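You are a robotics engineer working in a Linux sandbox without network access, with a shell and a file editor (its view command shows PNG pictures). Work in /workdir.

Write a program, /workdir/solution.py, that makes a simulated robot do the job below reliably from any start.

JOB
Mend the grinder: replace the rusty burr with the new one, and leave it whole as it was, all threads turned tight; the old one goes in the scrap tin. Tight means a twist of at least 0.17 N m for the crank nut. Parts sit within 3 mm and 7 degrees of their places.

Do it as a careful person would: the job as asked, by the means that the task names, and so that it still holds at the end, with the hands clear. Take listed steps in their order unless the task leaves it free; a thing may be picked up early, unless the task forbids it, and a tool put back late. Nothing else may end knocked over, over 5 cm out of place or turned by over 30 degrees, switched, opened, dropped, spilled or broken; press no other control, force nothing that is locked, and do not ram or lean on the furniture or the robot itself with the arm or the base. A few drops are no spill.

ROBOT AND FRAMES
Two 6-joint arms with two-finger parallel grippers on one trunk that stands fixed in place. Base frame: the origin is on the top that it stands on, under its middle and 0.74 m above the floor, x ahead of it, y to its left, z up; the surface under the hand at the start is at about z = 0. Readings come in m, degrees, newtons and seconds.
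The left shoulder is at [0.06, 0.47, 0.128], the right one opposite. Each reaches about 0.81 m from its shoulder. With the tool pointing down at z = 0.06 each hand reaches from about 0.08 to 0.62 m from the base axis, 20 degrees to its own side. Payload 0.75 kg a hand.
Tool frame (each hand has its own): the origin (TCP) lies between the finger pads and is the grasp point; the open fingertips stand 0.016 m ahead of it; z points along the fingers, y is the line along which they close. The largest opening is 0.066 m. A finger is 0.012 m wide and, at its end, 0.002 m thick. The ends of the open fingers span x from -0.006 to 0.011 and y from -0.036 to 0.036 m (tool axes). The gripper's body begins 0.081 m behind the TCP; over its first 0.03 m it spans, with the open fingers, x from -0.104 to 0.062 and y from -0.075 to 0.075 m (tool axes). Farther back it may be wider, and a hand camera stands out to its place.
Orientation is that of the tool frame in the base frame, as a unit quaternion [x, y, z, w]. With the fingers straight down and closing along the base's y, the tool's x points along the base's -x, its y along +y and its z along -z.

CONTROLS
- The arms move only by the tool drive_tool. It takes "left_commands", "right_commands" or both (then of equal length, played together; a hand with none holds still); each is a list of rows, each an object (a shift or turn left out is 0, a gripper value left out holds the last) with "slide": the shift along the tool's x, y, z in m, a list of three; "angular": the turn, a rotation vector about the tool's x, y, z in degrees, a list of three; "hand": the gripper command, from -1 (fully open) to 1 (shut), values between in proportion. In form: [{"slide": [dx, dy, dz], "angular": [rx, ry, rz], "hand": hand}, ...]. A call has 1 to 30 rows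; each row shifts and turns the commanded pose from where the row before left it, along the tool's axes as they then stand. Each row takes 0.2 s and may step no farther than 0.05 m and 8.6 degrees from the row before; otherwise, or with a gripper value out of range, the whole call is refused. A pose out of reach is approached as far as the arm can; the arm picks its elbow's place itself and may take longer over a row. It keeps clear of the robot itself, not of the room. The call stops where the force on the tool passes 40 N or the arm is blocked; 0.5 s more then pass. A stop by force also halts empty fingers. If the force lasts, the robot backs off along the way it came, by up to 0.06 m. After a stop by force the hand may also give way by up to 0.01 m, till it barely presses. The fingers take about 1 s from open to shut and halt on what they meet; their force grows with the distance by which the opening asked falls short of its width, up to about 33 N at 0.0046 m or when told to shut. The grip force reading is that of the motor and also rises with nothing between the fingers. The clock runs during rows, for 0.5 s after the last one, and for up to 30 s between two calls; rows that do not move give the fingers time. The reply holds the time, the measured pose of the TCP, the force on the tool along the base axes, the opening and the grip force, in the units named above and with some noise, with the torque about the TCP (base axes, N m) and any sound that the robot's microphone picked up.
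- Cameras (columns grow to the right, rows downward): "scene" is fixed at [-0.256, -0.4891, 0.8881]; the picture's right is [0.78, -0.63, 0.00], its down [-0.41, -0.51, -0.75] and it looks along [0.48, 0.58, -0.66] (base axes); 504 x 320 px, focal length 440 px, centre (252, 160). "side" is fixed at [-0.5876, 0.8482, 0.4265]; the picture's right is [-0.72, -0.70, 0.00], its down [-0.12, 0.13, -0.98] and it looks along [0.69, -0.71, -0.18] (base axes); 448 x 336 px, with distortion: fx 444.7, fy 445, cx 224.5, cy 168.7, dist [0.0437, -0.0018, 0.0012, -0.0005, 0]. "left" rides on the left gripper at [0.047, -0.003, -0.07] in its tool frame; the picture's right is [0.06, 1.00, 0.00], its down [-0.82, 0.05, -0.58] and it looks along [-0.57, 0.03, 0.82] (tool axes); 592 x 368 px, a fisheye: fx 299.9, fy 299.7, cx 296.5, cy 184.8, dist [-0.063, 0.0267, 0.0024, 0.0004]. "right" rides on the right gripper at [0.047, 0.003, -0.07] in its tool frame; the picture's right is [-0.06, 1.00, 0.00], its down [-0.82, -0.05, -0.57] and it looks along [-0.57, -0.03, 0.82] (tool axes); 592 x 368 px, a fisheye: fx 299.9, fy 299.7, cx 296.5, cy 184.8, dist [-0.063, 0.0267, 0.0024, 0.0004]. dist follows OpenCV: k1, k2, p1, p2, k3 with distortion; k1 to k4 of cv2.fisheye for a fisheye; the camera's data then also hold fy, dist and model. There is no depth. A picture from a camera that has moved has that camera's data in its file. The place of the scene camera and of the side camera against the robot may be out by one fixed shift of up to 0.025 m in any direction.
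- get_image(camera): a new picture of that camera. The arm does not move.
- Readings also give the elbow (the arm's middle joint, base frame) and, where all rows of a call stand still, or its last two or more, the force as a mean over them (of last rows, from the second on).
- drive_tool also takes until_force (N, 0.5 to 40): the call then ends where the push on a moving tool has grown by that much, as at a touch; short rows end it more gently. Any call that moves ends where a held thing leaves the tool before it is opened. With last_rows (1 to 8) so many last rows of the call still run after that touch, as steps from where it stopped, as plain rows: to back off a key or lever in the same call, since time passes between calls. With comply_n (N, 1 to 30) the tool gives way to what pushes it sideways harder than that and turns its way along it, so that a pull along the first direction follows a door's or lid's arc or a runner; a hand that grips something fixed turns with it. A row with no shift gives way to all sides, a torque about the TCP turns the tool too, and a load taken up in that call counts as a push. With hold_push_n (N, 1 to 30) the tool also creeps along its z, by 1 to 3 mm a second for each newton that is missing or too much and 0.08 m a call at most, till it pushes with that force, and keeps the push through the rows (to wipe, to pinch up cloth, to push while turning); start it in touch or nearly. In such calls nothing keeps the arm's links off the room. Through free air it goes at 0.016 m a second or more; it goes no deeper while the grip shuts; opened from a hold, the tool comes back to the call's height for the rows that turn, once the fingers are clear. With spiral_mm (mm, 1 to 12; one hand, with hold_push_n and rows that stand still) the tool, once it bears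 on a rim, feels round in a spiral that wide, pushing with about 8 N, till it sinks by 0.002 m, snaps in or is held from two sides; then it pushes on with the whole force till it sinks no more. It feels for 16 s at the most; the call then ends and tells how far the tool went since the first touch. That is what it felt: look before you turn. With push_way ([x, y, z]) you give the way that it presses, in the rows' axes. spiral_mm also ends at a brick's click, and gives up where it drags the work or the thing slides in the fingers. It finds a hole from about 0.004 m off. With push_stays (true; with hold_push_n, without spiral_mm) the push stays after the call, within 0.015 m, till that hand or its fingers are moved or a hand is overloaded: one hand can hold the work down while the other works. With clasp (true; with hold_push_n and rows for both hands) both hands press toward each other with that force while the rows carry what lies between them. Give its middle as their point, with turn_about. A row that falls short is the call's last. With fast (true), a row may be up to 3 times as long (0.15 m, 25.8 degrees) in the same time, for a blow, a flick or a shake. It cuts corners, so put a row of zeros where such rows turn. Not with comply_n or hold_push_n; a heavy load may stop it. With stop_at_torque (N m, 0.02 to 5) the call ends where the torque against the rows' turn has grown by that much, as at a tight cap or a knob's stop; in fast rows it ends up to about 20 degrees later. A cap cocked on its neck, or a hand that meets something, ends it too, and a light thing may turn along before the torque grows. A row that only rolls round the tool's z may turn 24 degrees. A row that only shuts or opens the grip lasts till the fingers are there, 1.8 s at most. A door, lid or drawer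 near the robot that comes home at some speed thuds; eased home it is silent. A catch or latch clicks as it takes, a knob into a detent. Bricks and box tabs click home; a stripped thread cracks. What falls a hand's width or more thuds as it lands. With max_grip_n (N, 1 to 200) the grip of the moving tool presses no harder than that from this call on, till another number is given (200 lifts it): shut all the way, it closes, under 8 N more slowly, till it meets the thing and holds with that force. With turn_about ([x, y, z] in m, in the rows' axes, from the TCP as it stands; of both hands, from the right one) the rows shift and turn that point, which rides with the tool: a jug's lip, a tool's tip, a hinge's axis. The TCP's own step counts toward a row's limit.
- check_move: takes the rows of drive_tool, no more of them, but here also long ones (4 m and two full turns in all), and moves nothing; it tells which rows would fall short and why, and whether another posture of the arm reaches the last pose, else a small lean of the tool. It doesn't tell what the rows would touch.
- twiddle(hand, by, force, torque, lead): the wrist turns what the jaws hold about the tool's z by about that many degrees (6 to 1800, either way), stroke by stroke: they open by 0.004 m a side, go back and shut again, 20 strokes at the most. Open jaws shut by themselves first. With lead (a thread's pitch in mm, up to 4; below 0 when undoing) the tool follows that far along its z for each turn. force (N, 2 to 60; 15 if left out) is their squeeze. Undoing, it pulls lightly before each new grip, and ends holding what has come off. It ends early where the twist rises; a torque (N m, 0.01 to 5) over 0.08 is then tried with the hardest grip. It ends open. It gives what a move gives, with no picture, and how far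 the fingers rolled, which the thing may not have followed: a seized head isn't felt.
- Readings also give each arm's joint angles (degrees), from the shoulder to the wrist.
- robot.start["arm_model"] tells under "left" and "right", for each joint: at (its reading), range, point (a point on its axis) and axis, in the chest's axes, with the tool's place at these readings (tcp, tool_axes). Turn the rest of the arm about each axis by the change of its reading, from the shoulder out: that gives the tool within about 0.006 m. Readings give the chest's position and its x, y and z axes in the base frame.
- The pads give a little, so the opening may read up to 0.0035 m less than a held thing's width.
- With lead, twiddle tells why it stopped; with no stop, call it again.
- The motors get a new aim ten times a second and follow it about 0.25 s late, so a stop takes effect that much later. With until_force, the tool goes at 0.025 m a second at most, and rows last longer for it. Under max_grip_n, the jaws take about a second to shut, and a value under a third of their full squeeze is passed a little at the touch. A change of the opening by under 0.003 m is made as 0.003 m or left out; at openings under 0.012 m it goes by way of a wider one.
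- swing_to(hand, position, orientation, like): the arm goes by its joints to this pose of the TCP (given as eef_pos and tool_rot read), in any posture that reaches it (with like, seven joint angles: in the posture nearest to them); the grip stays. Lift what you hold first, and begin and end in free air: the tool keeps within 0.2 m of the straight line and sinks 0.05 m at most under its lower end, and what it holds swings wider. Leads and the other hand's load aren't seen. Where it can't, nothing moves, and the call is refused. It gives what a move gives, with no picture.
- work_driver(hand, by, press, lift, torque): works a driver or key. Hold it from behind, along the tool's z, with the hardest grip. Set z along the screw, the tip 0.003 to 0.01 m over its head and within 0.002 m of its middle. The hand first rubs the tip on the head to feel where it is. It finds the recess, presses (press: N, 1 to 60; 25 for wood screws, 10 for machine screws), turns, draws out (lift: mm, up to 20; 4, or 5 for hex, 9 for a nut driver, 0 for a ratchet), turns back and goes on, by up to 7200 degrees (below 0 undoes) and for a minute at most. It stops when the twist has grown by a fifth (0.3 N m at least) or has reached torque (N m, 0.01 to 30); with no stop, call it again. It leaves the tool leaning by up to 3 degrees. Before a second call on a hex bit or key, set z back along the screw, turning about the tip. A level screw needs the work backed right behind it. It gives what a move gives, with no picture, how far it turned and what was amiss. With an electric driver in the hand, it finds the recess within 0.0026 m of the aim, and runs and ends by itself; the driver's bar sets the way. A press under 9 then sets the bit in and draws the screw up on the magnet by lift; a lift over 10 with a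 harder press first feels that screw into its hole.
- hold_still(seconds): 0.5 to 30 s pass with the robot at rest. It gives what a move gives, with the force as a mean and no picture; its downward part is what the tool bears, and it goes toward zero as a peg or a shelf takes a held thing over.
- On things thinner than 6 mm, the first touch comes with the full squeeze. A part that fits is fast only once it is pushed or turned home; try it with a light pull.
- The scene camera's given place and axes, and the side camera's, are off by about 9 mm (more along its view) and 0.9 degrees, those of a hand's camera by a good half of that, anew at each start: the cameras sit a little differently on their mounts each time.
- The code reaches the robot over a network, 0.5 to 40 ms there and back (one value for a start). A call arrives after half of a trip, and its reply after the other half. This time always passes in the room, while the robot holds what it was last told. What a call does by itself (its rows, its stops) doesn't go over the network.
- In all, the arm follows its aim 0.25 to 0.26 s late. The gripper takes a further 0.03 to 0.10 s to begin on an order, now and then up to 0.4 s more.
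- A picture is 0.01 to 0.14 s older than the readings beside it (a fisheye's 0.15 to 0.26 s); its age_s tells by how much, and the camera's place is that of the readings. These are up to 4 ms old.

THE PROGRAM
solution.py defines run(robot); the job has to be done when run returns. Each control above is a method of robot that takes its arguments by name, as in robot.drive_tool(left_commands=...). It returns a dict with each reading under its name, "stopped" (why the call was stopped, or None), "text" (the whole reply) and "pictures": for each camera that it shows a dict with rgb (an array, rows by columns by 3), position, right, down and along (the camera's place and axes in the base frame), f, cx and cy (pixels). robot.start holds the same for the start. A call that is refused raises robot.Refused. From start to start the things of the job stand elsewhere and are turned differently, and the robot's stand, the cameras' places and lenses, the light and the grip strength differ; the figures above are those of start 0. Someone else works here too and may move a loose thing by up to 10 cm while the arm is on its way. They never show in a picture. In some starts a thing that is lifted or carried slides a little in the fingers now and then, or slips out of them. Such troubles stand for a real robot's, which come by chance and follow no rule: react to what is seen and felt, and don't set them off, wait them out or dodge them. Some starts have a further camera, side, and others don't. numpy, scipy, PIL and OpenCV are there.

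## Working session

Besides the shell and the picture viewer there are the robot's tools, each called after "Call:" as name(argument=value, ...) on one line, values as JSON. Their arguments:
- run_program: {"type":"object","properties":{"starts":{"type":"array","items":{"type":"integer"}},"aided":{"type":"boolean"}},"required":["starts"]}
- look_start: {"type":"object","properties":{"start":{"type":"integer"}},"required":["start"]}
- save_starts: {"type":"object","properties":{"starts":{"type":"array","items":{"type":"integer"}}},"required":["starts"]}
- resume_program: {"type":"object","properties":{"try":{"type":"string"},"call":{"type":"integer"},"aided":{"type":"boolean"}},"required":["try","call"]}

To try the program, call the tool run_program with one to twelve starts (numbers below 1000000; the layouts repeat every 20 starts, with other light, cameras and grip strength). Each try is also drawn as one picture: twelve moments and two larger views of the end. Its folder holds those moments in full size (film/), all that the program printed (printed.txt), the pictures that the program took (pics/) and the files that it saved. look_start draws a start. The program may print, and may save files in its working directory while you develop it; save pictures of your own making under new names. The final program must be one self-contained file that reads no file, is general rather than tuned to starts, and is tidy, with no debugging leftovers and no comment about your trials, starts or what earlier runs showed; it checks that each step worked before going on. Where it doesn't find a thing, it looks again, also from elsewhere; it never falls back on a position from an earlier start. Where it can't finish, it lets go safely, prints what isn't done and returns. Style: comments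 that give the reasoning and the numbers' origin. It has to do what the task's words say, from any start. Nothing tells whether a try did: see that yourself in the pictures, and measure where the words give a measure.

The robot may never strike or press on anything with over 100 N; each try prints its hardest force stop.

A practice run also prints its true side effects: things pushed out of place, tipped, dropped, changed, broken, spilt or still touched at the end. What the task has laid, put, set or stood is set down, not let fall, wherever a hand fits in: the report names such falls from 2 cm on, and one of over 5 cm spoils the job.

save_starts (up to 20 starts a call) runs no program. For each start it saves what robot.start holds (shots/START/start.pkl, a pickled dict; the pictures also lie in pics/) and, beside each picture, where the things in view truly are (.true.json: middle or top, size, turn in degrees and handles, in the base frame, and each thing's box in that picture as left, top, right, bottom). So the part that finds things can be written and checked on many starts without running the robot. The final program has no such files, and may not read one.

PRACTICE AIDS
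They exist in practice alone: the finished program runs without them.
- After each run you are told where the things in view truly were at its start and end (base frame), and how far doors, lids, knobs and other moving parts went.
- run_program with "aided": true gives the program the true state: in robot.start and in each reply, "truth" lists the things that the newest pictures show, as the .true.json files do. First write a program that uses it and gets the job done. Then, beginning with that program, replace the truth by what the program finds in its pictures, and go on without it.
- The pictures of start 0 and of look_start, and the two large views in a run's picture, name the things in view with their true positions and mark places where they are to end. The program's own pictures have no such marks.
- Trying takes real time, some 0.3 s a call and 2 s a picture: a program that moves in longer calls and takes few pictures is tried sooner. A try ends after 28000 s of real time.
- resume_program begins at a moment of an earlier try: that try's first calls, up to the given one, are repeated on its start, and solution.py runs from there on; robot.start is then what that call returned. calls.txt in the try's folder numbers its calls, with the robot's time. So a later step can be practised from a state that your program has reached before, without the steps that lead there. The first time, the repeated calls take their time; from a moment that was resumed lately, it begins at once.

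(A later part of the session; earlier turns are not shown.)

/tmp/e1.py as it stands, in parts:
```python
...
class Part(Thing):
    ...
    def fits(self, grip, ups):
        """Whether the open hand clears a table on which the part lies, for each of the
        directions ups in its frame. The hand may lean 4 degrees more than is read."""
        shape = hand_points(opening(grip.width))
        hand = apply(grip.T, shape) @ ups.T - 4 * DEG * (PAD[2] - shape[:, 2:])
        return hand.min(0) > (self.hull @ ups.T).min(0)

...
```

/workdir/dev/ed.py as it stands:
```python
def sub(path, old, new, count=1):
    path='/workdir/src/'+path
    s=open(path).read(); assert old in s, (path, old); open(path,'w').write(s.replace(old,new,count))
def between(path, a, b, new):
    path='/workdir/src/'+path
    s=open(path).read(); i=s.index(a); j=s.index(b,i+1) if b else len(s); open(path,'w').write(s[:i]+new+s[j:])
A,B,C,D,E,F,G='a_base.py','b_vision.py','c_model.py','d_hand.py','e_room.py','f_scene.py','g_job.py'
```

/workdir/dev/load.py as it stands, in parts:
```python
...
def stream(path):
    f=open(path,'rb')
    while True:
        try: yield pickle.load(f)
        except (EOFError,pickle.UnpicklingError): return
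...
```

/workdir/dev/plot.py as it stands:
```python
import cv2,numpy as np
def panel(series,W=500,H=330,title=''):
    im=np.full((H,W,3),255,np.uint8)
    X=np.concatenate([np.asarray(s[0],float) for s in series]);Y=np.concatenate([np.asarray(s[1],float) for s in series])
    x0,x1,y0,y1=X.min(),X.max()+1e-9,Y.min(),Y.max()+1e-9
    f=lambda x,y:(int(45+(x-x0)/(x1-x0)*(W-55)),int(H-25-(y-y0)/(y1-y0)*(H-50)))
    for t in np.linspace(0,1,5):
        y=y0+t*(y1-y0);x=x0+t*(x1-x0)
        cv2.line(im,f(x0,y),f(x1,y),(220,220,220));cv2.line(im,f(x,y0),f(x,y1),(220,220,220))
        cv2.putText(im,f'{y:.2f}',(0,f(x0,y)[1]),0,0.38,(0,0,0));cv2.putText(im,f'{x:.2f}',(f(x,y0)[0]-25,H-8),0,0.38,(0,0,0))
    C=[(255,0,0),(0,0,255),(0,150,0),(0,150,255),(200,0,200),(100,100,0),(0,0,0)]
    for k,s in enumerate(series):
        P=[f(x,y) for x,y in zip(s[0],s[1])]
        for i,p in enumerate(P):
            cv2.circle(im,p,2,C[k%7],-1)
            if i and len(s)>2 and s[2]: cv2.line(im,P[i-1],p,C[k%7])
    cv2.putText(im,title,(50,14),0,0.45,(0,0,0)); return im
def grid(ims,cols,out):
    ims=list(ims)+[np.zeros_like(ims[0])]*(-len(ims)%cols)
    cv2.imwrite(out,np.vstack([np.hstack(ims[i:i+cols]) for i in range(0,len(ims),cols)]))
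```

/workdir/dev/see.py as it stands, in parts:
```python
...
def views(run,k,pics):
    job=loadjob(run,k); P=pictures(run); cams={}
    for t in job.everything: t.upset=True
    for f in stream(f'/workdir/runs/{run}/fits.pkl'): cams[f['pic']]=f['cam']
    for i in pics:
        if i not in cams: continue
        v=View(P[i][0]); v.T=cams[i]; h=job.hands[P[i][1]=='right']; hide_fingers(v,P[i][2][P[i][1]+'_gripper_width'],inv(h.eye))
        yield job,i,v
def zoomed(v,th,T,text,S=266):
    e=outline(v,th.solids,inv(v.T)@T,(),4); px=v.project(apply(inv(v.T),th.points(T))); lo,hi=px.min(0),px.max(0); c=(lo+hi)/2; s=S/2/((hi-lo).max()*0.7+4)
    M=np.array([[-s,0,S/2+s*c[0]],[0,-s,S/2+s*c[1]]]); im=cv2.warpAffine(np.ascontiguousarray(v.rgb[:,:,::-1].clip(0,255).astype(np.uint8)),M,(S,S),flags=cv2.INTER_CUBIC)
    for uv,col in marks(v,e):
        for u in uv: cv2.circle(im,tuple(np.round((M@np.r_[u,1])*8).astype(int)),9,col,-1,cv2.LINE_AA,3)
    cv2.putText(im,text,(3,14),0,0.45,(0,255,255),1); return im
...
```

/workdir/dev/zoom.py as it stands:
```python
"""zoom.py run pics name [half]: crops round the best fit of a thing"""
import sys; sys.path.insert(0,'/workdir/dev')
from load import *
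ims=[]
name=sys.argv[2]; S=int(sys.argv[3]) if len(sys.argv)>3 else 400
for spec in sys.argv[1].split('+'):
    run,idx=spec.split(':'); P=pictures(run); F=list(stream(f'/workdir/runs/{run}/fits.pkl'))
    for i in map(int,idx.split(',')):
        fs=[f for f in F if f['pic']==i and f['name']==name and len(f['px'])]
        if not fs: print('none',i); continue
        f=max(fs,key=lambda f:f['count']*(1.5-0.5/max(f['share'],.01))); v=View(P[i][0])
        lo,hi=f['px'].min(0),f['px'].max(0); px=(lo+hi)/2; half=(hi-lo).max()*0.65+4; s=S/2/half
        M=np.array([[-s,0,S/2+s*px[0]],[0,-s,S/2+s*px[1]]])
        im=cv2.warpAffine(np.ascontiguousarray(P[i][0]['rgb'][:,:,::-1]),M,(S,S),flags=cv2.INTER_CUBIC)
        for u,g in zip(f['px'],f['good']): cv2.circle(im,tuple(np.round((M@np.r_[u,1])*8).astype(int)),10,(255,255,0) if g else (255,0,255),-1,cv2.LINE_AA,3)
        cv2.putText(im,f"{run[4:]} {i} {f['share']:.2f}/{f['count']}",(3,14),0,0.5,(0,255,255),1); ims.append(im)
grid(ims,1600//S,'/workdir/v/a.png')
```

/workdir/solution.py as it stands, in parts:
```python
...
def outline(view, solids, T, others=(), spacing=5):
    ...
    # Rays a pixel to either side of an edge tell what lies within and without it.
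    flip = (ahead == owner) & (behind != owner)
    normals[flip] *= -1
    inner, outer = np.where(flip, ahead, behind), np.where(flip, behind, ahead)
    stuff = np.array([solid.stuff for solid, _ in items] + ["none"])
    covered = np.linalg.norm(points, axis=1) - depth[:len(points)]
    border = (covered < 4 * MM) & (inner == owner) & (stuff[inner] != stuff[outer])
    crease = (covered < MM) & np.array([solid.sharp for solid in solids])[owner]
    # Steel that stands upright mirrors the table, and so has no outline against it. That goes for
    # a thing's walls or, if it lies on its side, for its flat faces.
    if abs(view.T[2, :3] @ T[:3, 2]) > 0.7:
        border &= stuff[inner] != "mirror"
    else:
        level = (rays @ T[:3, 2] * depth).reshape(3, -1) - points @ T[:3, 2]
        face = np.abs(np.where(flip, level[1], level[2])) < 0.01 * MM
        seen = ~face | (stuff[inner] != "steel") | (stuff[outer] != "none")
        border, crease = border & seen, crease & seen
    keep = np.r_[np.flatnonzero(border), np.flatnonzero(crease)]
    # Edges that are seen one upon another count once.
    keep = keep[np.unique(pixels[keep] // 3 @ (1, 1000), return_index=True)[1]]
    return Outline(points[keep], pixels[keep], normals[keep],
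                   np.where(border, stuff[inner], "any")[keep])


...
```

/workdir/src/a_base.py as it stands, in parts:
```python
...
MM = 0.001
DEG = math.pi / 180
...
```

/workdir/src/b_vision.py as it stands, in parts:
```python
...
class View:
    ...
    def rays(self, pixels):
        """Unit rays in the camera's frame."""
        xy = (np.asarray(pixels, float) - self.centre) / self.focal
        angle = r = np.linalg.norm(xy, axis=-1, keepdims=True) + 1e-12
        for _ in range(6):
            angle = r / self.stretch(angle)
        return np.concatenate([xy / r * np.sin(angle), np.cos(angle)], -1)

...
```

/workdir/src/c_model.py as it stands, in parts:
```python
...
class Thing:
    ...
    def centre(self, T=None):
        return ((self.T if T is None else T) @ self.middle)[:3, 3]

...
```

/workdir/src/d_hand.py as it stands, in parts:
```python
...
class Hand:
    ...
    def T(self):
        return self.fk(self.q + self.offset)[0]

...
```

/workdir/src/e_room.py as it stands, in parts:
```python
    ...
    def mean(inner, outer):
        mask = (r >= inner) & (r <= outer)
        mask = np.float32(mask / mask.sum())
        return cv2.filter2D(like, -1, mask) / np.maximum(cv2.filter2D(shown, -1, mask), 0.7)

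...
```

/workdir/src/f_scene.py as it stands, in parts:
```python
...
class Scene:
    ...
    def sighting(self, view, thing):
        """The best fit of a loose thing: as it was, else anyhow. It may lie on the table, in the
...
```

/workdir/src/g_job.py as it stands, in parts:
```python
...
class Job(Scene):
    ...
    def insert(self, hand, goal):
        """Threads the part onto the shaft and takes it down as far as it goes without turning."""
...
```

```bash
cd /workdir && ls runs | tail -20; ls runs/047*/ | head -30; grep -v creep runs/047*/out.txt | cut -c1-170 | head -150
```

```text
042_start140
042_start141
042_start142
042_start143
043_start144
043_start145
043_start146
043_start147
043_start148
043_start149
043_start150
043_start151
043_start152
043_start153
043_start154
043_start155
044_start153
045_start153
046_start153
047_start153
calls.txt
ck5.pkl
ck6.pkl
ck7.pkl
ck8.pkl
ck9.pkl
film
film.png
fits.pkl
log.pkl
out.txt
pics
printed.txt
solution.py
[238 p0 444s] ===== seat the new burr
[238 p0 444s] checkpoint 5 call 238
[241 p1 451s]     known new burr 0.39 74
[241 p1 451s]     blob [0.37 0.1  0.01] 0.7 107 91
[241 p1 451s]     blob [ 0.51 -0.13  0.01] 0.63 31 74
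[241 p1 451s]     blob [ 0.5  -0.26  0.01] 0.46 13 90
[241 p1 451s]     blob [ 0.51 -0.04  0.01] 0.43 39 100
[241 p1 451s]     blob [ 0.47 -0.24  0.01] 0.71 20 12
[241 p1 451s]     blob [ 0.43 -0.25  0.01] 0.85 23 11
[244 p2 461s]     known new burr 0.43 58
[244 p2 461s]     blob [ 0.51 -0.13  0.01] 0.48 23 103
[244 p2 461s]     blob [0.38 0.1  0.01] 0.84 91 93
[244 p2 461s]   note new burr at [365.5 102.5  23.6] yaw 107.6 tilt 93.0 | truth@244 [361. 106.  25.] yaw 121.0 tilt 90
[247 p3 466s]     known new burr 0.69 98
[247 p3 466s]     blob [ 0.51 -0.13  0.01] 0.5 26 78
[247 p3 466s]     blob [0.38 0.1  0.01] 0.77 109 90
[247 p3 466s]     blob [ 0.42 -0.25  0.01] 0.88 14 171
[247 p3 466s]     blob [ 0.51 -0.03  0.01] 0.52 48 9
[247 p3 466s]     blob [0.38 0.09 0.01] 0.77 109 90
[247 p3 466s]     blob [ 0.44 -0.24  0.01] 0.76 16 165
[247 p3 466s]     blob [ 0.49 -0.27  0.01] 0.47 18 180
[247 p3 466s]   note new burr at [365.4 102.8  23.3] yaw 108.1 tilt 89.9 | truth@247 [361. 106.  25.] yaw 121.0 tilt 90
[247 p3 466s] plan new burr seat right 7.57 turn 15 lean 45 table 0
[251 p4 485s] parking new burr [ 0.41 -0.38  0.01] -46 2.46 2.46
[255 p5 492s]     known new burr 0.38 54
[255 p5 492s]     blob [0.28 0.25 0.01] 0.53 33 1
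[255 p5 492s]     blob [0.36 0.11 0.01] 0.61 99 90
[255 p5 492s]     blob [0.03 0.37 0.01] 0.86 19 13
[255 p5 492s]     blob [0.52 0.07 0.01] 0.36 43 96
[255 p5 492s]     blob [0.52 0.11 0.01] 0.49 66 92
[255 p5 492s]     blob [0.37 0.09 0.01] 0.54 70 89
[255 p5 492s]     blob [0.28 0.18 0.01] 0.48 32 180
[255 p5 492s]     blob [0.28 0.23 0.01] 0.51 56 90
[255 p5 492s]     blob [0.17 0.41 0.01] 0.57 23 0
[255 p5 492s]     blob [0.51 0.04 0.01] 0.4 34 90
[255 p5 492s]     blob [0.27 0.27 0.01] 0.63 32 0
[255 p5 492s] SETBACK the new burr is not where it was
[261 p6 512s]     known new burr 0.34 30
[261 p6 512s]     blob [0.36 0.12 0.01] 0.58 67 7
[261 p6 512s]     blob [ 0.5  -0.02  0.01] 0.5 21 97
[261 p6 512s]     blob [-0.07  0.16  0.01] 0.31 14 85
[261 p6 512s]     blob [0.11 0.01 0.01] 0.0 0 0
[261 p6 512s]     blob [0.36 0.14 0.01] 0.65 60 90
[261 p6 512s]     blob [ 0.5  -0.03  0.01] 0.59 24 96
[261 p6 512s]     blob [0.37 0.1  0.01] 0.88 84 89
[261 p6 512s]   note new burr at [364.9 103.2  23.4] yaw 107.6 tilt 89.5 | truth@261 [361. 106.  25.] yaw 121.0 tilt 90
[261 p6 512s] plan new burr seat right 8.71 turn 15 lean 45 table 0
[264 p7 526s] parking new burr [ 0.41 -0.38  0.01] -46 2.46 2.46
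[268 p8 534s]     known new burr 0.36 52
[268 p8 534s]     blob [0.29 0.23 0.01] 0.39 26 180
[268 p8 534s]     blob [0.36 0.11 0.01] 0.55 82 94
[268 p8 534s]     blob [0.04 0.37 0.01] 0.57 17 87
[268 p8 534s]     blob [0.52 0.07 0.01] 0.42 47 90
[268 p8 534s]     blob [0.17 0.44 0.01] 0.76 26 180
[268 p8 534s]     blob [0.37 0.09 0.01] 0.48 78 89
[268 p8 534s]     blob [0.29 0.18 0.01] 0.34 33 91
[268 p8 534s]     blob [0.29 0.21 0.01] 0.5 56 83
[268 p8 534s]     blob [0.17 0.42 0.01] 0.55 26 90
[268 p8 534s]     blob [0.29 0.24 0.01] 0.46 50 90
[268 p8 534s]     blob [0.51 0.05 0.01] 0.51 44 94
[268 p8 534s] SETBACK the new burr is not where it was
[274 p9 552s]     known new burr 0.36 31
[274 p9 552s]     blob [0.36 0.12 0.01] 0.84 81 89
[274 p9 552s]     blob [ 0.5  -0.02  0.01] 0.41 39 11
[274 p9 552s]     blob [0.11 0.01 0.01] 0.0 0 0
[274 p9 552s]   note new burr at [365.2 103.7  23.2] yaw 108.7 tilt 89.2 | truth@274 [361. 106.  25.] yaw 121.0 tilt 90
[274 p9 552s] plan new burr seat right 7.74 turn 0 lean 30 table 0
[277 p10 562s] parking new burr [ 0.41 -0.38  0.01] -46 1.92 1.92
[281 p11 570s]     known new burr 0.38 55
[281 p11 570s]     blob [0.36 0.11 0.01] 0.42 118 93
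[281 p11 570s]     blob [0.09 0.34 0.01] 0.72 23 180
[281 p11 570s]     blob [0.37 0.09 0.01] 0.42 117 89
[281 p11 570s]     blob [0.51 0.1  0.01] 0.39 22 0
[281 p11 570s] SETBACK the new burr is not where it was
[287 p12 585s]     known new burr 0.32 30
[287 p12 585s]     blob [0.36 0.12 0.01] 0.58 55 90
[287 p12 585s]     blob [ 0.49 -0.03  0.01] 0.41 28 11
[287 p12 585s]     blob [0.12 0.01 0.01] 0.0 0 0
[287 p12 585s]     blob [0.36 0.14 0.01] 0.56 54 90
[287 p12 585s]     blob [ 0.51 -0.02  0.01] 0.4 42 11
[287 p12 585s]     blob [0.37 0.1  0.01] 0.85 82 90
[287 p12 585s]     blob [0.11 0.07 0.01] 0.0 0 0
[287 p12 585s]   note new burr at [364.6 103.   23.2] yaw 104.2 tilt 89.7 | truth@287 [361. 106.  25.] yaw 121.0 tilt 90
[287 p12 585s] plan new burr seat right 10.44 turn 15 lean 45 table 0
[290 p13 599s] parking new burr [ 0.41 -0.38  0.01] -46 2.46 2.46
[294 p14 606s]     known new burr 0.35 44
[294 p14 606s]     blob [0.29 0.24 0.01] 0.47 23 13
[294 p14 606s]     blob [0.36 0.11 0.01] 0.54 92 90
[294 p14 606s]     blob [0.04 0.37 0.01] 0.59 17 90
[294 p14 606s]     blob [0.53 0.09 0.01] 0.42 52 90
[294 p14 606s]     blob [0.16 0.42 0.01] 0.75 30 10
[294 p14 606s]     blob [0.37 0.09 0.01] 0.45 64 92
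[294 p14 606s]     blob [0.28 0.18 0.01] 0.47 27 10
[294 p14 606s]     blob [0.28 0.22 0.01] 0.49 57 83
[294 p14 606s]     blob [0.28 0.25 0.01] 0.42 27 180
[294 p14 606s]     blob [0.17 0.41 0.01] 0.53 29 93
[294 p14 606s]     blob [0.51 0.04 0.01] 0.46 36 94
[294 p14 606s]   note new burr at [172.4 428.6  16.3] yaw 105.1 tilt 10.1 | truth@294 [361. 106.  25.] yaw 121.0 tilt 90
[294 p14 606s] SETBACK the new burr does not lie as it did
[302 p15 634s]     known new burr 0.17 21
[302 p15 634s]     blob [0.04 0.55 0.01] 0.39 38 87
[302 p15 634s]     blob [0.09 0.57 0.01] 0.5 28 90
[302 p15 634s]     blob [-0.08  0.51  0.01] 0.62 41 95
[307 p16 652s]     known new burr 0.21 20
[307 p16 652s]     blob [0.02 0.4  0.01] 0.58 38 95
[307 p16 652s]     blob [-0.06  0.49  0.01] 0.47 32 172
[307 p16 652s]     blob [-0.04  0.48  0.01] 0.55 36 90
[307 p16 652s]     blob [-0.11  0.43  0.01] 0.66 46 94
[307 p16 652s]     blob [0.   0.41 0.01] 0.63 39 85
[311 p17 666s]     known new burr 0.24 20
[311 p17 666s]     blob [0.03 0.55 0.01] 0.65 26 97
[311 p17 666s]     blob [0.23 0.04 0.12] 0.67 26 90
[311 p17 666s]     blob [0.24 0.05 0.12] 0.8 16 0
[311 p17 666s]     blob [0.24 0.02 0.12] 0.63 22 90
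[314 p18 676s]     known new burr 0.52 40
[314 p18 676s]     blob [0.38 0.09 0.01] 0.7 38 180
[314 p18 676s]     blob [0.52 0.06 0.01] 0.61 23 90
[314 p18 676s]     blob [0.39 0.08 0.01] 0.7 38 180
[314 p18 676s]     blob [0.36 0.11 0.01] 0.71 36 180
[314 p18 676s]     blob [0.51 0.09 0.01] 0.66 25 3
[317 p19 686s]     known new burr 0.2 14
[317 p19 686s]     blob [ 0.22 -0.01  0.12] 0.57 33 90
[317 p19 686s]     blob [0.41 0.07 0.01] 0.69 31 90
[317 p19 686s]     blob [0.24 0.   0.12] 0.74 31 100
[317 p19 686s]   note new burr at [196.3  26.7 141.6] yaw 101.2 tilt 100.0 | truth@317 [361. 106.  25.] yaw 121.0 tilt 90
[320 p20 694s]     known new burr 0.46 72
[320 p20 694s]     blob [ 0.51 -0.03  0.01] 0.65 33 87
[320 p20 694s]     blob [ 0.4  -0.12  0.01] 0.62 28 90
[320 p20 694s]     blob [ 0.5  -0.27  0.01] 0.57 21 167
[320 p20 694s]     blob [ 0.4  -0.1   0.01] 0.65 22 180
[320 p20 694s]     blob [ 0.42 -0.11  0.01] 0.71 36 85
[323 p21 705s]     known new burr 0.0 0
[323 p21 705s]     blob [0.38 0.09 0.01] 0.64 32 180
[323 p21 705s]     blob [0.39 0.07 0.01] 0.63 33 180
[326 p22 711s]     known new burr 0.0 0
[326 p22 711s]     blob [0.37 0.09 0.01] 0.64 30 90
[326 p22 711s]     blob [0.75 0.46 0.01] 0.43 19 5
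[326 p22 711s]     blob [0.75 0.34 0.01] 0.52 22 90
[326 p22 711s]     blob [0.75 0.5  0.01] 0.47 21 90
[326 p22 711s]     blob [0.38 0.07 0.01] 0.7 23 90
[326 p22 711s]     blob [0.36 0.11 0.01] 0.72 36 88
[326 p22 711s]     blob [0.75 0.6  0.01] 0.54 14 168
[326 p22 711s]     blob [0.75 0.57 0.01] 0.5 17 167
[326 p22 711s]     blob [0.75 0.55 0.01] 0.5 19 171
[329 p23 721s]     known new burr 0.57 17
[329 p23 721s]     blob [0.75 0.28 0.01] 0.42 19 0
[329 p23 721s]     blob [0.75 0.23 0.01] 0.67 29 90
[329 p23 721s]     blob [0.75 0.18 0.01] 0.65 26 90
[329 p23 721s]     blob [0.26 0.01 0.12] 0.7 31 94
[329 p23 721s]     blob [ 0.5  -0.04  0.01] 0.5 15 100
```

```bash
cd /workdir && python3 dev/zoom.py 047_start153:2,3,5,6,8,9,11,12,14,30,34 "new burr" 400; grep -v -e creep -e blob runs/047*/out.txt | cut -c1-170 | sed -n 40,140p; cat dev/see.py; cat dev/load.py
```

```text
[329 p23 721s]     known new burr 0.57 17
[332 p24 733s]     known new burr 0.45 43
[332 p24 733s]   note new burr at [521.  117.6  27. ] yaw -131.0 tilt 90.3 | truth@332 [361. 106.  25.] yaw 121.0 tilt 90
[335 p25 744s]     known new burr 0.37 52
[338 p26 758s]     known new burr 0.0 0
[341 p27 766s]     known new burr 0.6 27
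[341 p27 766s]   note new burr at [365.1 103.8  25.2] yaw 81.3 tilt 90.0 | truth@341 [361. 106.  25.] yaw 121.0 tilt 90
[344 p28 774s]     known new burr 0.78 109
[344 p28 774s]   note new burr at [365.5 102.8  23.2] yaw 108.3 tilt 89.7 | truth@344 [361. 106.  25.] yaw 121.0 tilt 90
[344 p28 774s] plan new burr seat right 11.56 turn 15 lean 45 table 0
[348 p29 790s] parking new burr [ 0.41 -0.38  0.01] -46 2.46 2.46
[352 p30 798s]     known new burr 0.42 56
[352 p30 798s]   note new burr at [368.8  95.9  30. ] yaw 55.1 tilt 103.4 | truth@352 [361. 106.  25.] yaw 121.0 tilt 90
[352 p30 798s] SETBACK the new burr does not lie as it did
[358 p31 810s]     known new burr 0.47 58
[358 p31 810s]   note new burr at [363.7 103.8  23.3] yaw 107.3 tilt 89.8 | truth@358 [361. 106.  25.] yaw 121.0 tilt 90
[358 p31 810s] plan new burr seat right 12.7 turn 15 lean 45 table 0
[361 p32 830s] parking new burr [ 0.41 -0.38  0.01] -46 2.46 2.46
[365 p33 837s]     known new burr 0.34 50
[365 p33 837s]   note new burr at [363.  102.8  23.4] yaw 108.0 tilt 89.3 | truth@365 [361. 106.  25.] yaw 121.0 tilt 90
[368 p34 850s]     known new burr 0.49 97
[368 p34 850s] SETBACK the new burr is not where it was
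[374 p35 870s]     known new burr 0.83 80
[374 p35 870s]   note new burr at [364.8 103.6  23.4] yaw 108.3 tilt 89.3 | truth@374 [361. 106.  25.] yaw 121.0 tilt 90
[374 p35 870s] plan new burr seat left 16.32 turn 171 lean 89 table 90
[378 p36 885s] parking new burr [0.33 0.16 0.02] -19 9.54 9.57
[382 p37 892s]     known new burr 0.81 73
[382 p37 892s]   note new burr at [365.5 102.9  23.4] yaw 111.0 tilt 89.3 | truth@382 [361. 106.  25.] yaw 121.0 tilt 90
[385 p38 896s]     known new burr 0.77 88
[385 p38 896s]   note new burr at [364.9 102.4  23. ] yaw 104.6 tilt 90.0 | truth@385 [361. 106.  25.] yaw 121.0 tilt 90
[388 p38 912s]   at grip [ 0.49 -0.46  0.75 -0.13  0.21  0.19]
[393 p39 916s]   weigh new burr [ 0.23  0.01  0.39  0.22 -0.34 -2.42] 0.82 81
[397 p40 925s]   weigh new burr [-0.11 -0.2   0.17  0.48 -0.88  0.24] 0.95 90
[410 p40 936s]   down [ 1.64 -0.53 -1.94  0.09 -0.94 -0.08] [ 1.8 -0.8 11.3]
[416 p41 942s]     known new burr 0.79 64
[416 p41 942s]   note new burr at [330.  161.   23.3] yaw -126.5 tilt 89.5 | truth@416 [324. 165.  25.] yaw 250.0 tilt 90
[416 p41 942s] plan new burr seat left 7.93 turn 15 lean 30 table 0
[419 p42 960s] parking new burr [0.25 0.18 0.01] 33 1.28 1.28
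[423 p43 968s]     known new burr 0.87 130
[423 p43 968s]   note new burr at [329.3 164.8  23.6] yaw -120.1 tilt 89.7 | truth@423 [324. 165.  25.] yaw 250.0 tilt 90
[426 p44 972s]     known new burr 0.88 187
[426 p44 972s]   note new burr at [330.  164.3  23.5] yaw -119.5 tilt 88.7 | truth@426 [324. 165.  25.] yaw 250.0 tilt 90
[430 p44 976s]   at grip [ 0.41 -0.7  -0.81 -0.13 -0.05  0.03]
[434 p45 981s]   weigh new burr [-0.39  0.07  2.17  0.48 -3.84 -0.23] 0.75 151
[438 p46 992s]   weigh new burr [-0.06 -0.04  0.24  0.43  0.41  1.12] 0.79 174
[449 p46 1001s]   down [-0.4  -0.85 -1.09 -0.39  0.03 -0.08] [ 0.1  3.  11. ]
[455 p47 1010s]     known new burr 0.8 139
[455 p47 1010s]   note new burr at [250.6 177.3   9.6] yaw 17.5 tilt 0.0 | truth@455 [245. 182.  11.] yaw 19.0 tilt 0
[455 p47 1010s] plan new burr seat left 0.23 turn -90 lean 12 seat 0
[459 p48 1015s]     known new burr 0.87 138
[459 p48 1015s]   note new burr at [250.8 176.5  10.5] yaw 18.5 tilt 0.0 | truth@459 [245. 182.  11.] yaw 19.0 tilt 0
[462 p49 1018s]     known new burr 0.73 171
[462 p49 1018s]   note new burr at [250.3 177.5  10.1] yaw 17.9 tilt 0.0 | truth@462 [245. 182.  11.] yaw 19.0 tilt 0
[465 p49 1024s]   at grip [-0.14 -0.49  0.06 -0.   -0.14 -0.07]
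[470 p50 1029s]   weigh new burr [-0.18  0.23  0.1  -0.26  1.33 -0.67] 0.76 214
[476 p51 1045s]   calibrate left [ 1.45 -0.65 -1.29 -0.21  0.08 -0.2 ] 0.89 157
[476 p51 1045s]   weigh new burr [ 0.71 -0.09  1.63  1.19  0.59  2.72] 0.82 212
[476 p51 1045s]   over gate [-0.71 -0.06 20.13  0.76  0.55 -2.82] at [244.9  -2.2 128.1] yaw -3.6 tilt 0.9 | truth@476 [244.   0. 128.] yaw -3.0 tilt 1
[498 p51 1062s]   home [ 0.02 -0.93  0.84 -1.21 -0.42  0.52] at [246.   -3.8 108.9] yaw -0.3 tilt 1.3 | truth@498 [246.  -1. 108.] yaw 0.0 tilt 1
[504 p52 1068s]   calibrate left [-0.07  0.9   0.82 -0.05  0.1  -0.02] 0.94 231
[504 p52 1068s]   mounted new burr [ 0.04  0.27 -0.37 -1.01  0.49  1.66] 0.79 at [245.9  -1.9 107.6] yaw 0.9 tilt 1.1 | truth@504 [245.   0. 108.] yaw 0.0 tilt 0
[504 p52 1068s] ===== put the hopper back
[504 p52 1068s] checkpoint 6 call 504
[508 p53 1080s]     known hopper 0.89 195
[508 p53 1080s]   note hopper at [414.  -89.9  29.6] yaw -46.3 tilt 0.0 | truth@508 [414. -86.  31.] yaw -45.0 tilt 0
[508 p53 1080s] plan hopper seat right 0.37 turn 90 lean 12 seat 0
[512 p54 1085s]     known hopper 0.91 229
[512 p54 1085s]   note hopper at [414.4 -89.6  29.8] yaw -45.4 tilt 0.0 | truth@512 [414. -86.  31.] yaw -45.0 tilt 0
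[515 p55 1088s]     known hopper 0.84 271
[515 p55 1088s]   note hopper at [413.2 -89.7  29.8] yaw -45.7 tilt 0.0 | truth@515 [414. -86.  31.] yaw -45.0 tilt 0
[519 p55 1093s]   at grip [ 0.48 -0.55  0.19 -0.06 -0.26 -0.09]
[524 p56 1098s]   weigh hopper [-0.58 -0.05  0.23  0.16 -0.35 -0.2 ] 0.85 262
[530 p57 1111s]   calibrate right [ 1.06 -0.47  0.41 -0.87 -0.28 -0.25] 0.9 73
[530 p57 1111s]   weigh hopper [-0.02 -0.07  0.03 -0.32  0.05  0.16] 0.83 259
[530 p57 1111s]   over gate [-1.83 -0.33 69.55  0.11  0.2   0.21] at [243.9  -2.6 207.6] yaw -0.6 tilt 0.2 | truth@530 [243.   0. 207.] yaw 0.0 tilt 0
[554 p57 1131s] SETBACK the hopper does not go on
[559 p58 1137s]   weigh hopper [-0.   -0.   -0.03  0.11  0.25  0.02] 0.82 252
[563 p59 1142s]   calibrate right [ 0.04 -0.27  0.61 -0.26  0.38 -0.01] 0.88 72
[563 p59 1142s]   weigh hopper [ 0.02  0.01 -0.   -0.06 -0.02 -0.06] 0.82 256
[563 p59 1142s]   over gate [ 1.04  0.46 66.48 -0.6  -0.02  0.13] at [246.9  -2.2 204.5] yaw -0.7 tilt 0.6 | truth@563 [246.   0. 204.] yaw 0.0 tilt 1
[580 p59 1156s]     peck 0.5500000000000002 0.9526279441628824 0.0
[591 p59 1165s]     peck -1.1 1.3471114790620885e-16 0.0
[624 p59 1191s]   home [ 0.2   0.93  0.5   1.96 -1.15 -0.05] at [245.5  -0.5 138.5] yaw -0.8 tilt 2.3 | truth@624 [245.   1. 138.] yaw 0.0 tilt 1
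[630 p60 1197s]   calibrate right [ 0.24 -0.32  0.12  0.28 -0.05  0.22] 0.95 104
[630 p60 1197s]   mounted hopper [ 0.3   0.84 -0.7   0.81 -0.01 -0.19] 0.92 at [246.1  -1.9 137.3] yaw -1.0 tilt 0.8 | truth@630 [245.   0. 138.] yaw 0.0 tilt 0
[630 p60 1197s] ===== put the crank back
[630 p60 1197s] checkpoint 7 call 630
[633 p61 1203s]     known crank 0.99 90
[633 p61 1203s]   note crank at [ 125.2 -248.7   18.5] yaw -38.3 tilt 0.0 | truth@633 [ 127. -248.   20.] yaw -38.0 tilt 0
[633 p61 1203s] plan crank seat right 0.17 turn 90 lean 12 seat 0
[637 p62 1208s]     known crank 0.91 94
[637 p62 1208s]   note crank at [ 124.1 -247.9   18.8] yaw -38.1 tilt 0.0 | truth@637 [ 127. -248.   20.] yaw -38.0 tilt 0
[640 p63 1211s]     known crank 0.94 88
[640 p63 1211s]   note crank at [ 123.4 -248.3   19.5] yaw -38.5 tilt 0.0 | truth@640 [ 127. -248.   20.] yaw -38.0 tilt 0
[644 p63 1215s]   at grip [ 0.3   0.63  0.19 -0.09  0.05 -0.14]
[648 p64 1219s]   weigh crank [-1.02  0.02  0.71  0.02 -0.22 -0.78] 1.0 85
[652 p65 1230s]   calibrate right [-0.44  0.58  0.24  0.17  0.05 -0.69] 0.92 133
[652 p65 1230s]   weigh crank [] as before 0.71
[652 p65 1230s]   over gate [-0.27 -0.67 37.6   0.04  0.04  0.18] at [245.1 -45.4 226.6] yaw -0.6 tilt 0.1 | truth@652 [245. -43. 227.] yaw 0.0 tilt 1
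[675 p65 1248s]   home [-0.58  0.47 -0.57  0.15  0.46  0.02] at [244.7 -44.3 188.3] yaw -0.8 tilt 0.5 | truth@675 [245. -42. 189.] yaw 0.0 tilt 1
[681 p66 1256s]   calibrate right [ 1.14  0.38 -0.73  0.04 -0.51 -0.17] 0.7 237
"""see.py run ck name pics [known]: sighting of a tumbled thing in some pictures"""
import sys,time; sys.path.insert(0,'/workdir/dev')
from spottest import *
import load
def views(run,k,pics):
    job=loadjob(run,k); P=pictures(run); cams={}
    for t in job.everything: t.upset=True
    for f in stream(f'/workdir/runs/{run}/fits.pkl'): cams[f['pic']]=f['cam']
    for i in pics:
        if i not in cams: continue
        v=View(P[i][0]); v.T=cams[i]; h=job.hands[P[i][1]=='right']; hide_fingers(v,P[i][2][P[i][1]+'_gripper_width'],inv(h.eye))
        yield job,i,v
def zoomed(v,th,T,text,S=266):
    e=outline(v,th.solids,inv(v.T)@T,(),4); px=v.project(apply(inv(v.T),th.points(T))); lo,hi=px.min(0),px.max(0); c=(lo+hi)/2; s=S/2/((hi-lo).max()*0.7+4)
    M=np.array([[-s,0,S/2+s*c[0]],[0,-s,S/2+s*c[1]]]); im=cv2.warpAffine(np.ascontiguousarray(v.rgb[:,:,::-1].clip(0,255).astype(np.uint8)),M,(S,S),flags=cv2.INTER_CUBIC)
    for uv,col in marks(v,e):
        for u in uv: cv2.circle(im,tuple(np.round((M@np.r_[u,1])*8).astype(int)),9,col,-1,cv2.LINE_AA,3)
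    cv2.putText(im,text,(3,14),0,0.45,(0,255,255),1); return im
if __name__=='__main__':
    run,k,name=sys.argv[1:4]; ims=[]
    for job,i,v in views(run,int(k),map(int,sys.argv[4].split(','))):
        th=[t for t in job.everything if t.name==name][0]; th.T=None; t0=time.time(); f=job.sighting(v,th)
        print(i,(th.centre(f.T)*1000).round(),'up',f.T[2,:3],f'tilt {tilt_of(f.T)/DEG:.0f} {f.share:.2f}/{f.count} ev {evidence(f):.0f} {time.time()-t0:.1f}s')
        if f.count: ims.append(zoomed(v,th,f.T,f'{i} {f.share:.2f}/{f.count}'))
    if ims: grid(ims,6,'/workdir/v/a.png')
import glob,pickle,sys
import numpy as np
np.set_printoptions(suppress=True,precision=2,linewidth=200)
exec(compile(open('/workdir/dev/debug.py').read()+''.join(open(f).read() for f in sorted(glob.glob('/workdir/src/*.py'))),'core','exec'))
from plot import grid
def draw(view,sets,s=2,crop=None,gain=1,text=None):
    im=cv2.resize(np.clip(view.rgb[:,:,::-1]*gain,0,255).astype(np.uint8),None,fx=s,fy=s,interpolation=cv2.INTER_CUBIC)
    for uv,c in sets:
        for u in uv: cv2.circle(im,tuple(np.round(((u+0.5)*s-0.5)*8).astype(int)),8,c,-1,cv2.LINE_AA,3)
    im=im[::-1,::-1]
    if crop: im=im[int(crop[1]*s):int(crop[3]*s),int(crop[0]*s):int(crop[2]*s)]
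    im=np.ascontiguousarray(im)
    if text: cv2.putText(im,text,(3,14),0,0.5,(0,255,255),1)
    return im
def marks(view,edge):
    if len(edge.pixels)==0: return []
    off,sure=find_edges(view,edge,2); g=(sure>0)&(np.abs(off)<1.2)
    return [(edge.pixels[g],(255,255,0)),(edge.pixels[~g],(255,0,255))]
def shots(path,cam=None):
    L=pickle.load(open(path+'/log.pkl','rb')); out=[]; last=L[0][2]
    for n,k,r in L:
        if n=='note' : continue
        if 'left_eef_pos' in r: last=r
        if n=='get_image' and (cam is None or k['camera']==cam): out.append((View(r['pictures'][k['camera']]),last,k['camera'],r.get('truth')))
    return L[0][2],out
def read_pose(r,cam): return pose(r[cam+'_eef_pos'],Rotation.from_quat(r[cam+'_tool_rot']).as_matrix())

def stream(path):
    f=open(path,'rb')
    while True:
        try: yield pickle.load(f)
        except (EOFError,pickle.UnpicklingError): return
def pictures(run):
    out=[None]; last=None
    for n,k,r in stream(f'/workdir/runs/{run}/log.pkl'):
        if 'left_eef_pos' in r: last=r
        if n=='get_image': out.append((r['pictures'][k['camera']],k['camera'],last,r.get('truth')))
    return out
```

View /workdir/v/a.png

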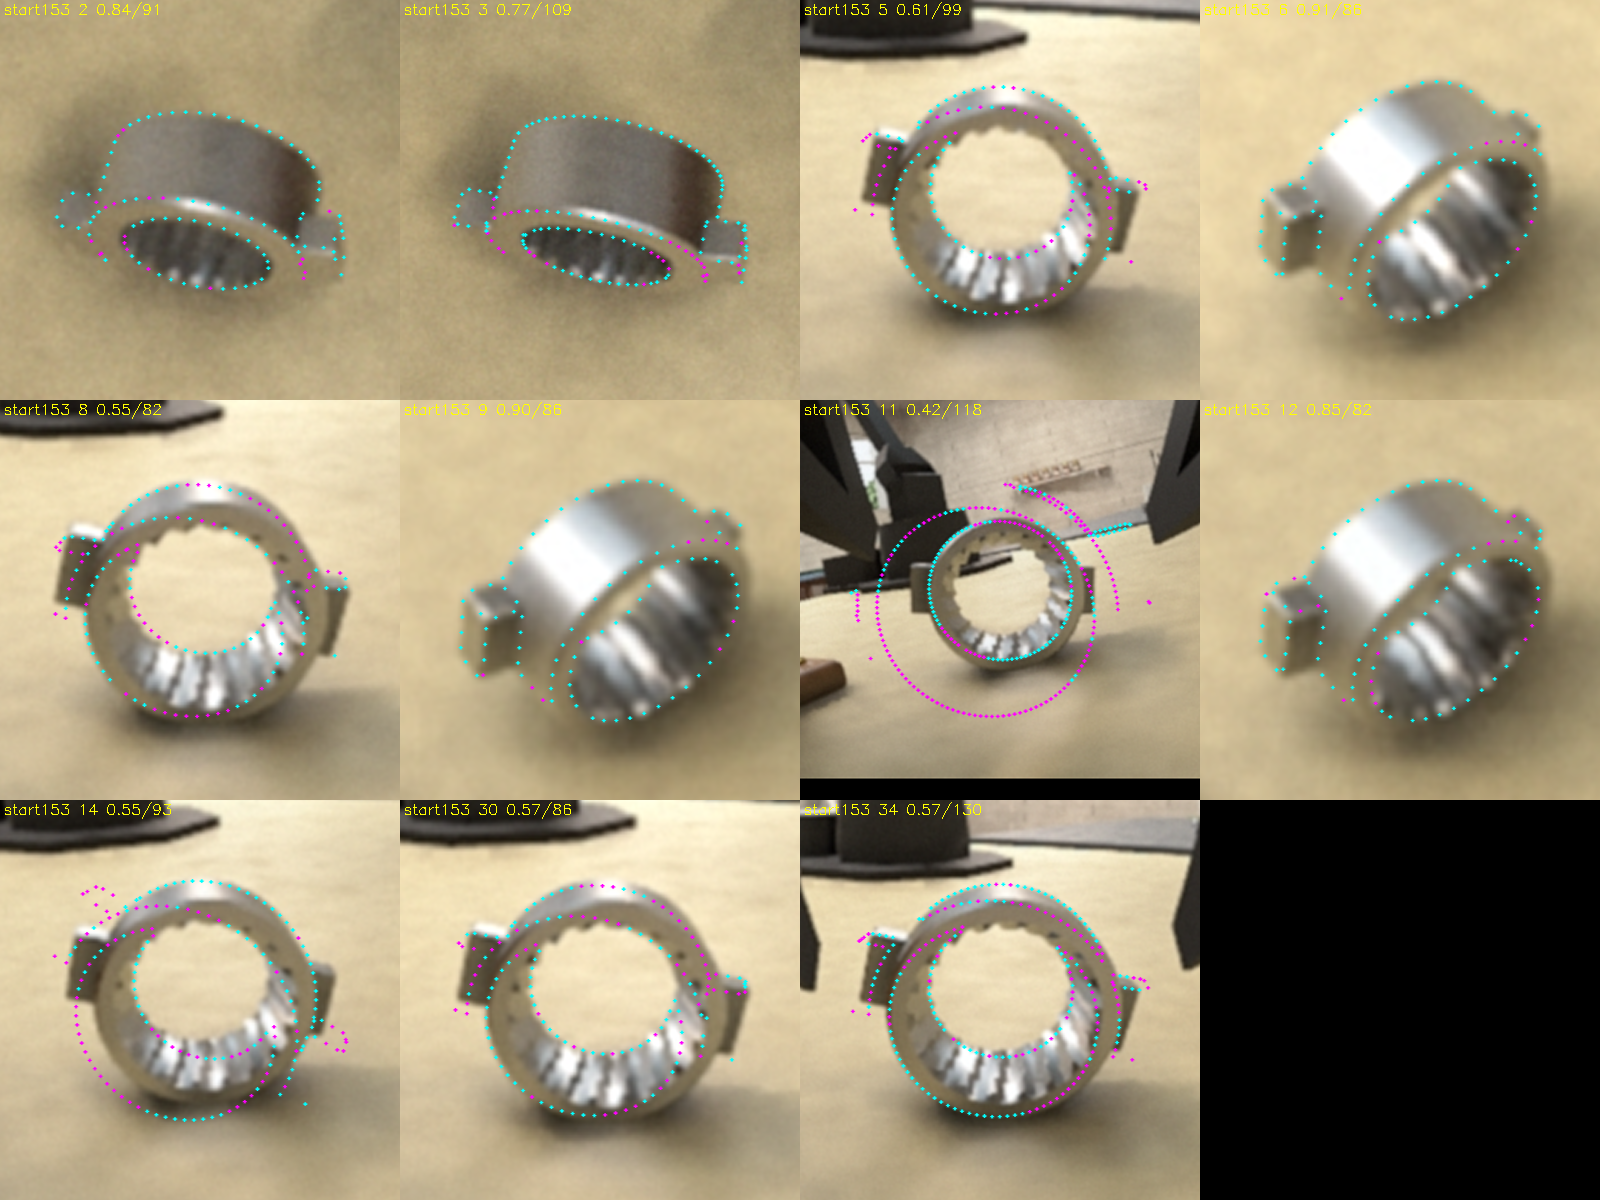

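```bash
cd /workdir && cat > dev/facetest.py <<'EOF'
"""facetest.py: the standing burr of run 047, from the known pose and afresh"""
import sys,time; sys.path.insert(0,'/workdir/dev')
from see import *
run='047_start153'
F=list(stream(f'/workdir/runs/{run}/fits.pkl'))
V={i:(job,v) for job,i,v in views(run,5,[1,2,3,5,6,8,9,11,12,14,28,30,31,33,34,35,37,38,41,43,44])}
job,v=V[35]; th=job.new; th.T=None
f=job.sighting(v,th); KNOWN=f.T
def one(a):
    i,known=a
    job,v=V[i]; th=job.new; th.T=KNOWN if known else None; t0=time.time()
    f=job.sighting(v,th)
    off=math.acos(np.clip(f.T[:3,2]@KNOWN[:3,2],-1,1))/DEG
    d=(th.centre(f.T)-th.centre(KNOWN))*1000
    s=th.centre(KNOWN)-v.T[:3,3]; face=abs(s@KNOWN[:3,2])/np.linalg.norm(s)
    print(i,'known' if known else 'fresh',f'face {face:.2f} {f.share:.2f}/{f.count} axis {off:.0f}',d.round(1) if f.count else '',f'{time.time()-t0:.1f}s',flush=True)
    return zoomed(v,th,f.T if f.count else KNOWN,f'{i} {"known" if known else "fresh"} {f.share:.2f}/{f.count}')
I=[int(a) for a in sys.argv[1].split(',')]
R=Pool(2).map(one,[(i,k) for k in (1,0) for i in I],1)
grid(R,6,'/workdir/v/a.png')
EOF
python3 - <<'EOF'
import sys; sys.path.insert(0,'dev')
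from ed import *
sub(B,'''    # Steel that stands upright mirrors the table, and so has no outline against it. That goes for
    # a thing's walls or, if it lies on its side, for its flat faces.
    if abs(view.T[2, :3] @ T[:3, 2]) > 0.7:
        border &= stuff[inner] != "mirror"
    else:
        level = (rays @ T[:3, 2] * depth).reshape(3, -1) - points @ T[:3, 2]
        face = np.abs(np.where(flip, level[1], level[2])) < 0.01 * MM
        seen = ~face | (stuff[inner] != "steel") | (stuff[outer] != "none")
        border, crease = border & seen, crease & seen
''','''    # Upright steel that is seen from above mirrors the table, and so has no outline against it.
    # That goes for a thing's walls or, if it lies on its side, for its flat faces. Seen head-on,
    # such a face is darker than the table, but then it merges with the walls.
    if abs(view.T[2, :3] @ T[:3, 2]) > 0.7:
        border &= stuff[inner] != "mirror"
    else:
        level = (rays @ T[:3, 2] * depth).reshape(3, -1) - points @ T[:3, 2]
        face = np.abs(np.where(flip, level[1], level[2])) < 0.01 * MM
        head_on = abs(rays.mean(0) @ T[:3, 2]) > 0.8
        seen = ~face | (stuff[inner] != "steel") | ((stuff[outer] == "none") == head_on)
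        border, crease = border & seen, crease & seen
''')
EOF
python3 dev/facetest.py 5,8,11,14,30,34,33,6,2
```

```text
8 known face 0.94 0.80/102 axis 3 [-2.1 -0.3 -0.1] 0.5s
11 known face 0.99 0.82/119 axis 2 [-3.2 -0.6  0.1] 0.5s
14 known face 0.94 0.83/105 axis 3 [-2.2 -0.2 -0.1] 0.5s
5 known face 0.95 0.00/0 axis 90  9.7s
30 known face 0.94 0.78/97 axis 3 [-2.2 -0.3 -0. ] 10.3s
33 known face 0.94 0.87/112 axis 2 [-2.4  0.4 -0.1] 0.5s
6 known face 0.57 0.88/84 axis 1 [ 0.3 -0.6  0.2] 6.0s
34 known face 0.94 0.00/0 axis 90  11.1s
2 known face 0.42 0.84/91 axis 4 [ 0.8 -1.3  0.4] 2.5s
8 fresh face 0.94 0.00/0 axis 90  10.9s
5 fresh face 0.95 0.00/0 axis 90  11.1s
11 fresh face 0.99 0.00/0 axis 90  6.3s
14 fresh face 0.94 0.75/30 axis 86 [-192.2  324.8   -6.9] 12.0s
30 fresh face 0.94 0.00/0 axis 90  13.0s
34 fresh face 0.94 0.00/0 axis 90  15.2s
33 fresh face 0.94 0.00/0 axis 90  13.5s
6 fresh face 0.57 0.88/84 axis 1 [ 0.3 -0.6  0.2] 8.0s
2 fresh face 0.42 0.84/91 axis 4 [ 0.8 -1.3  0.4] 2.6s
```

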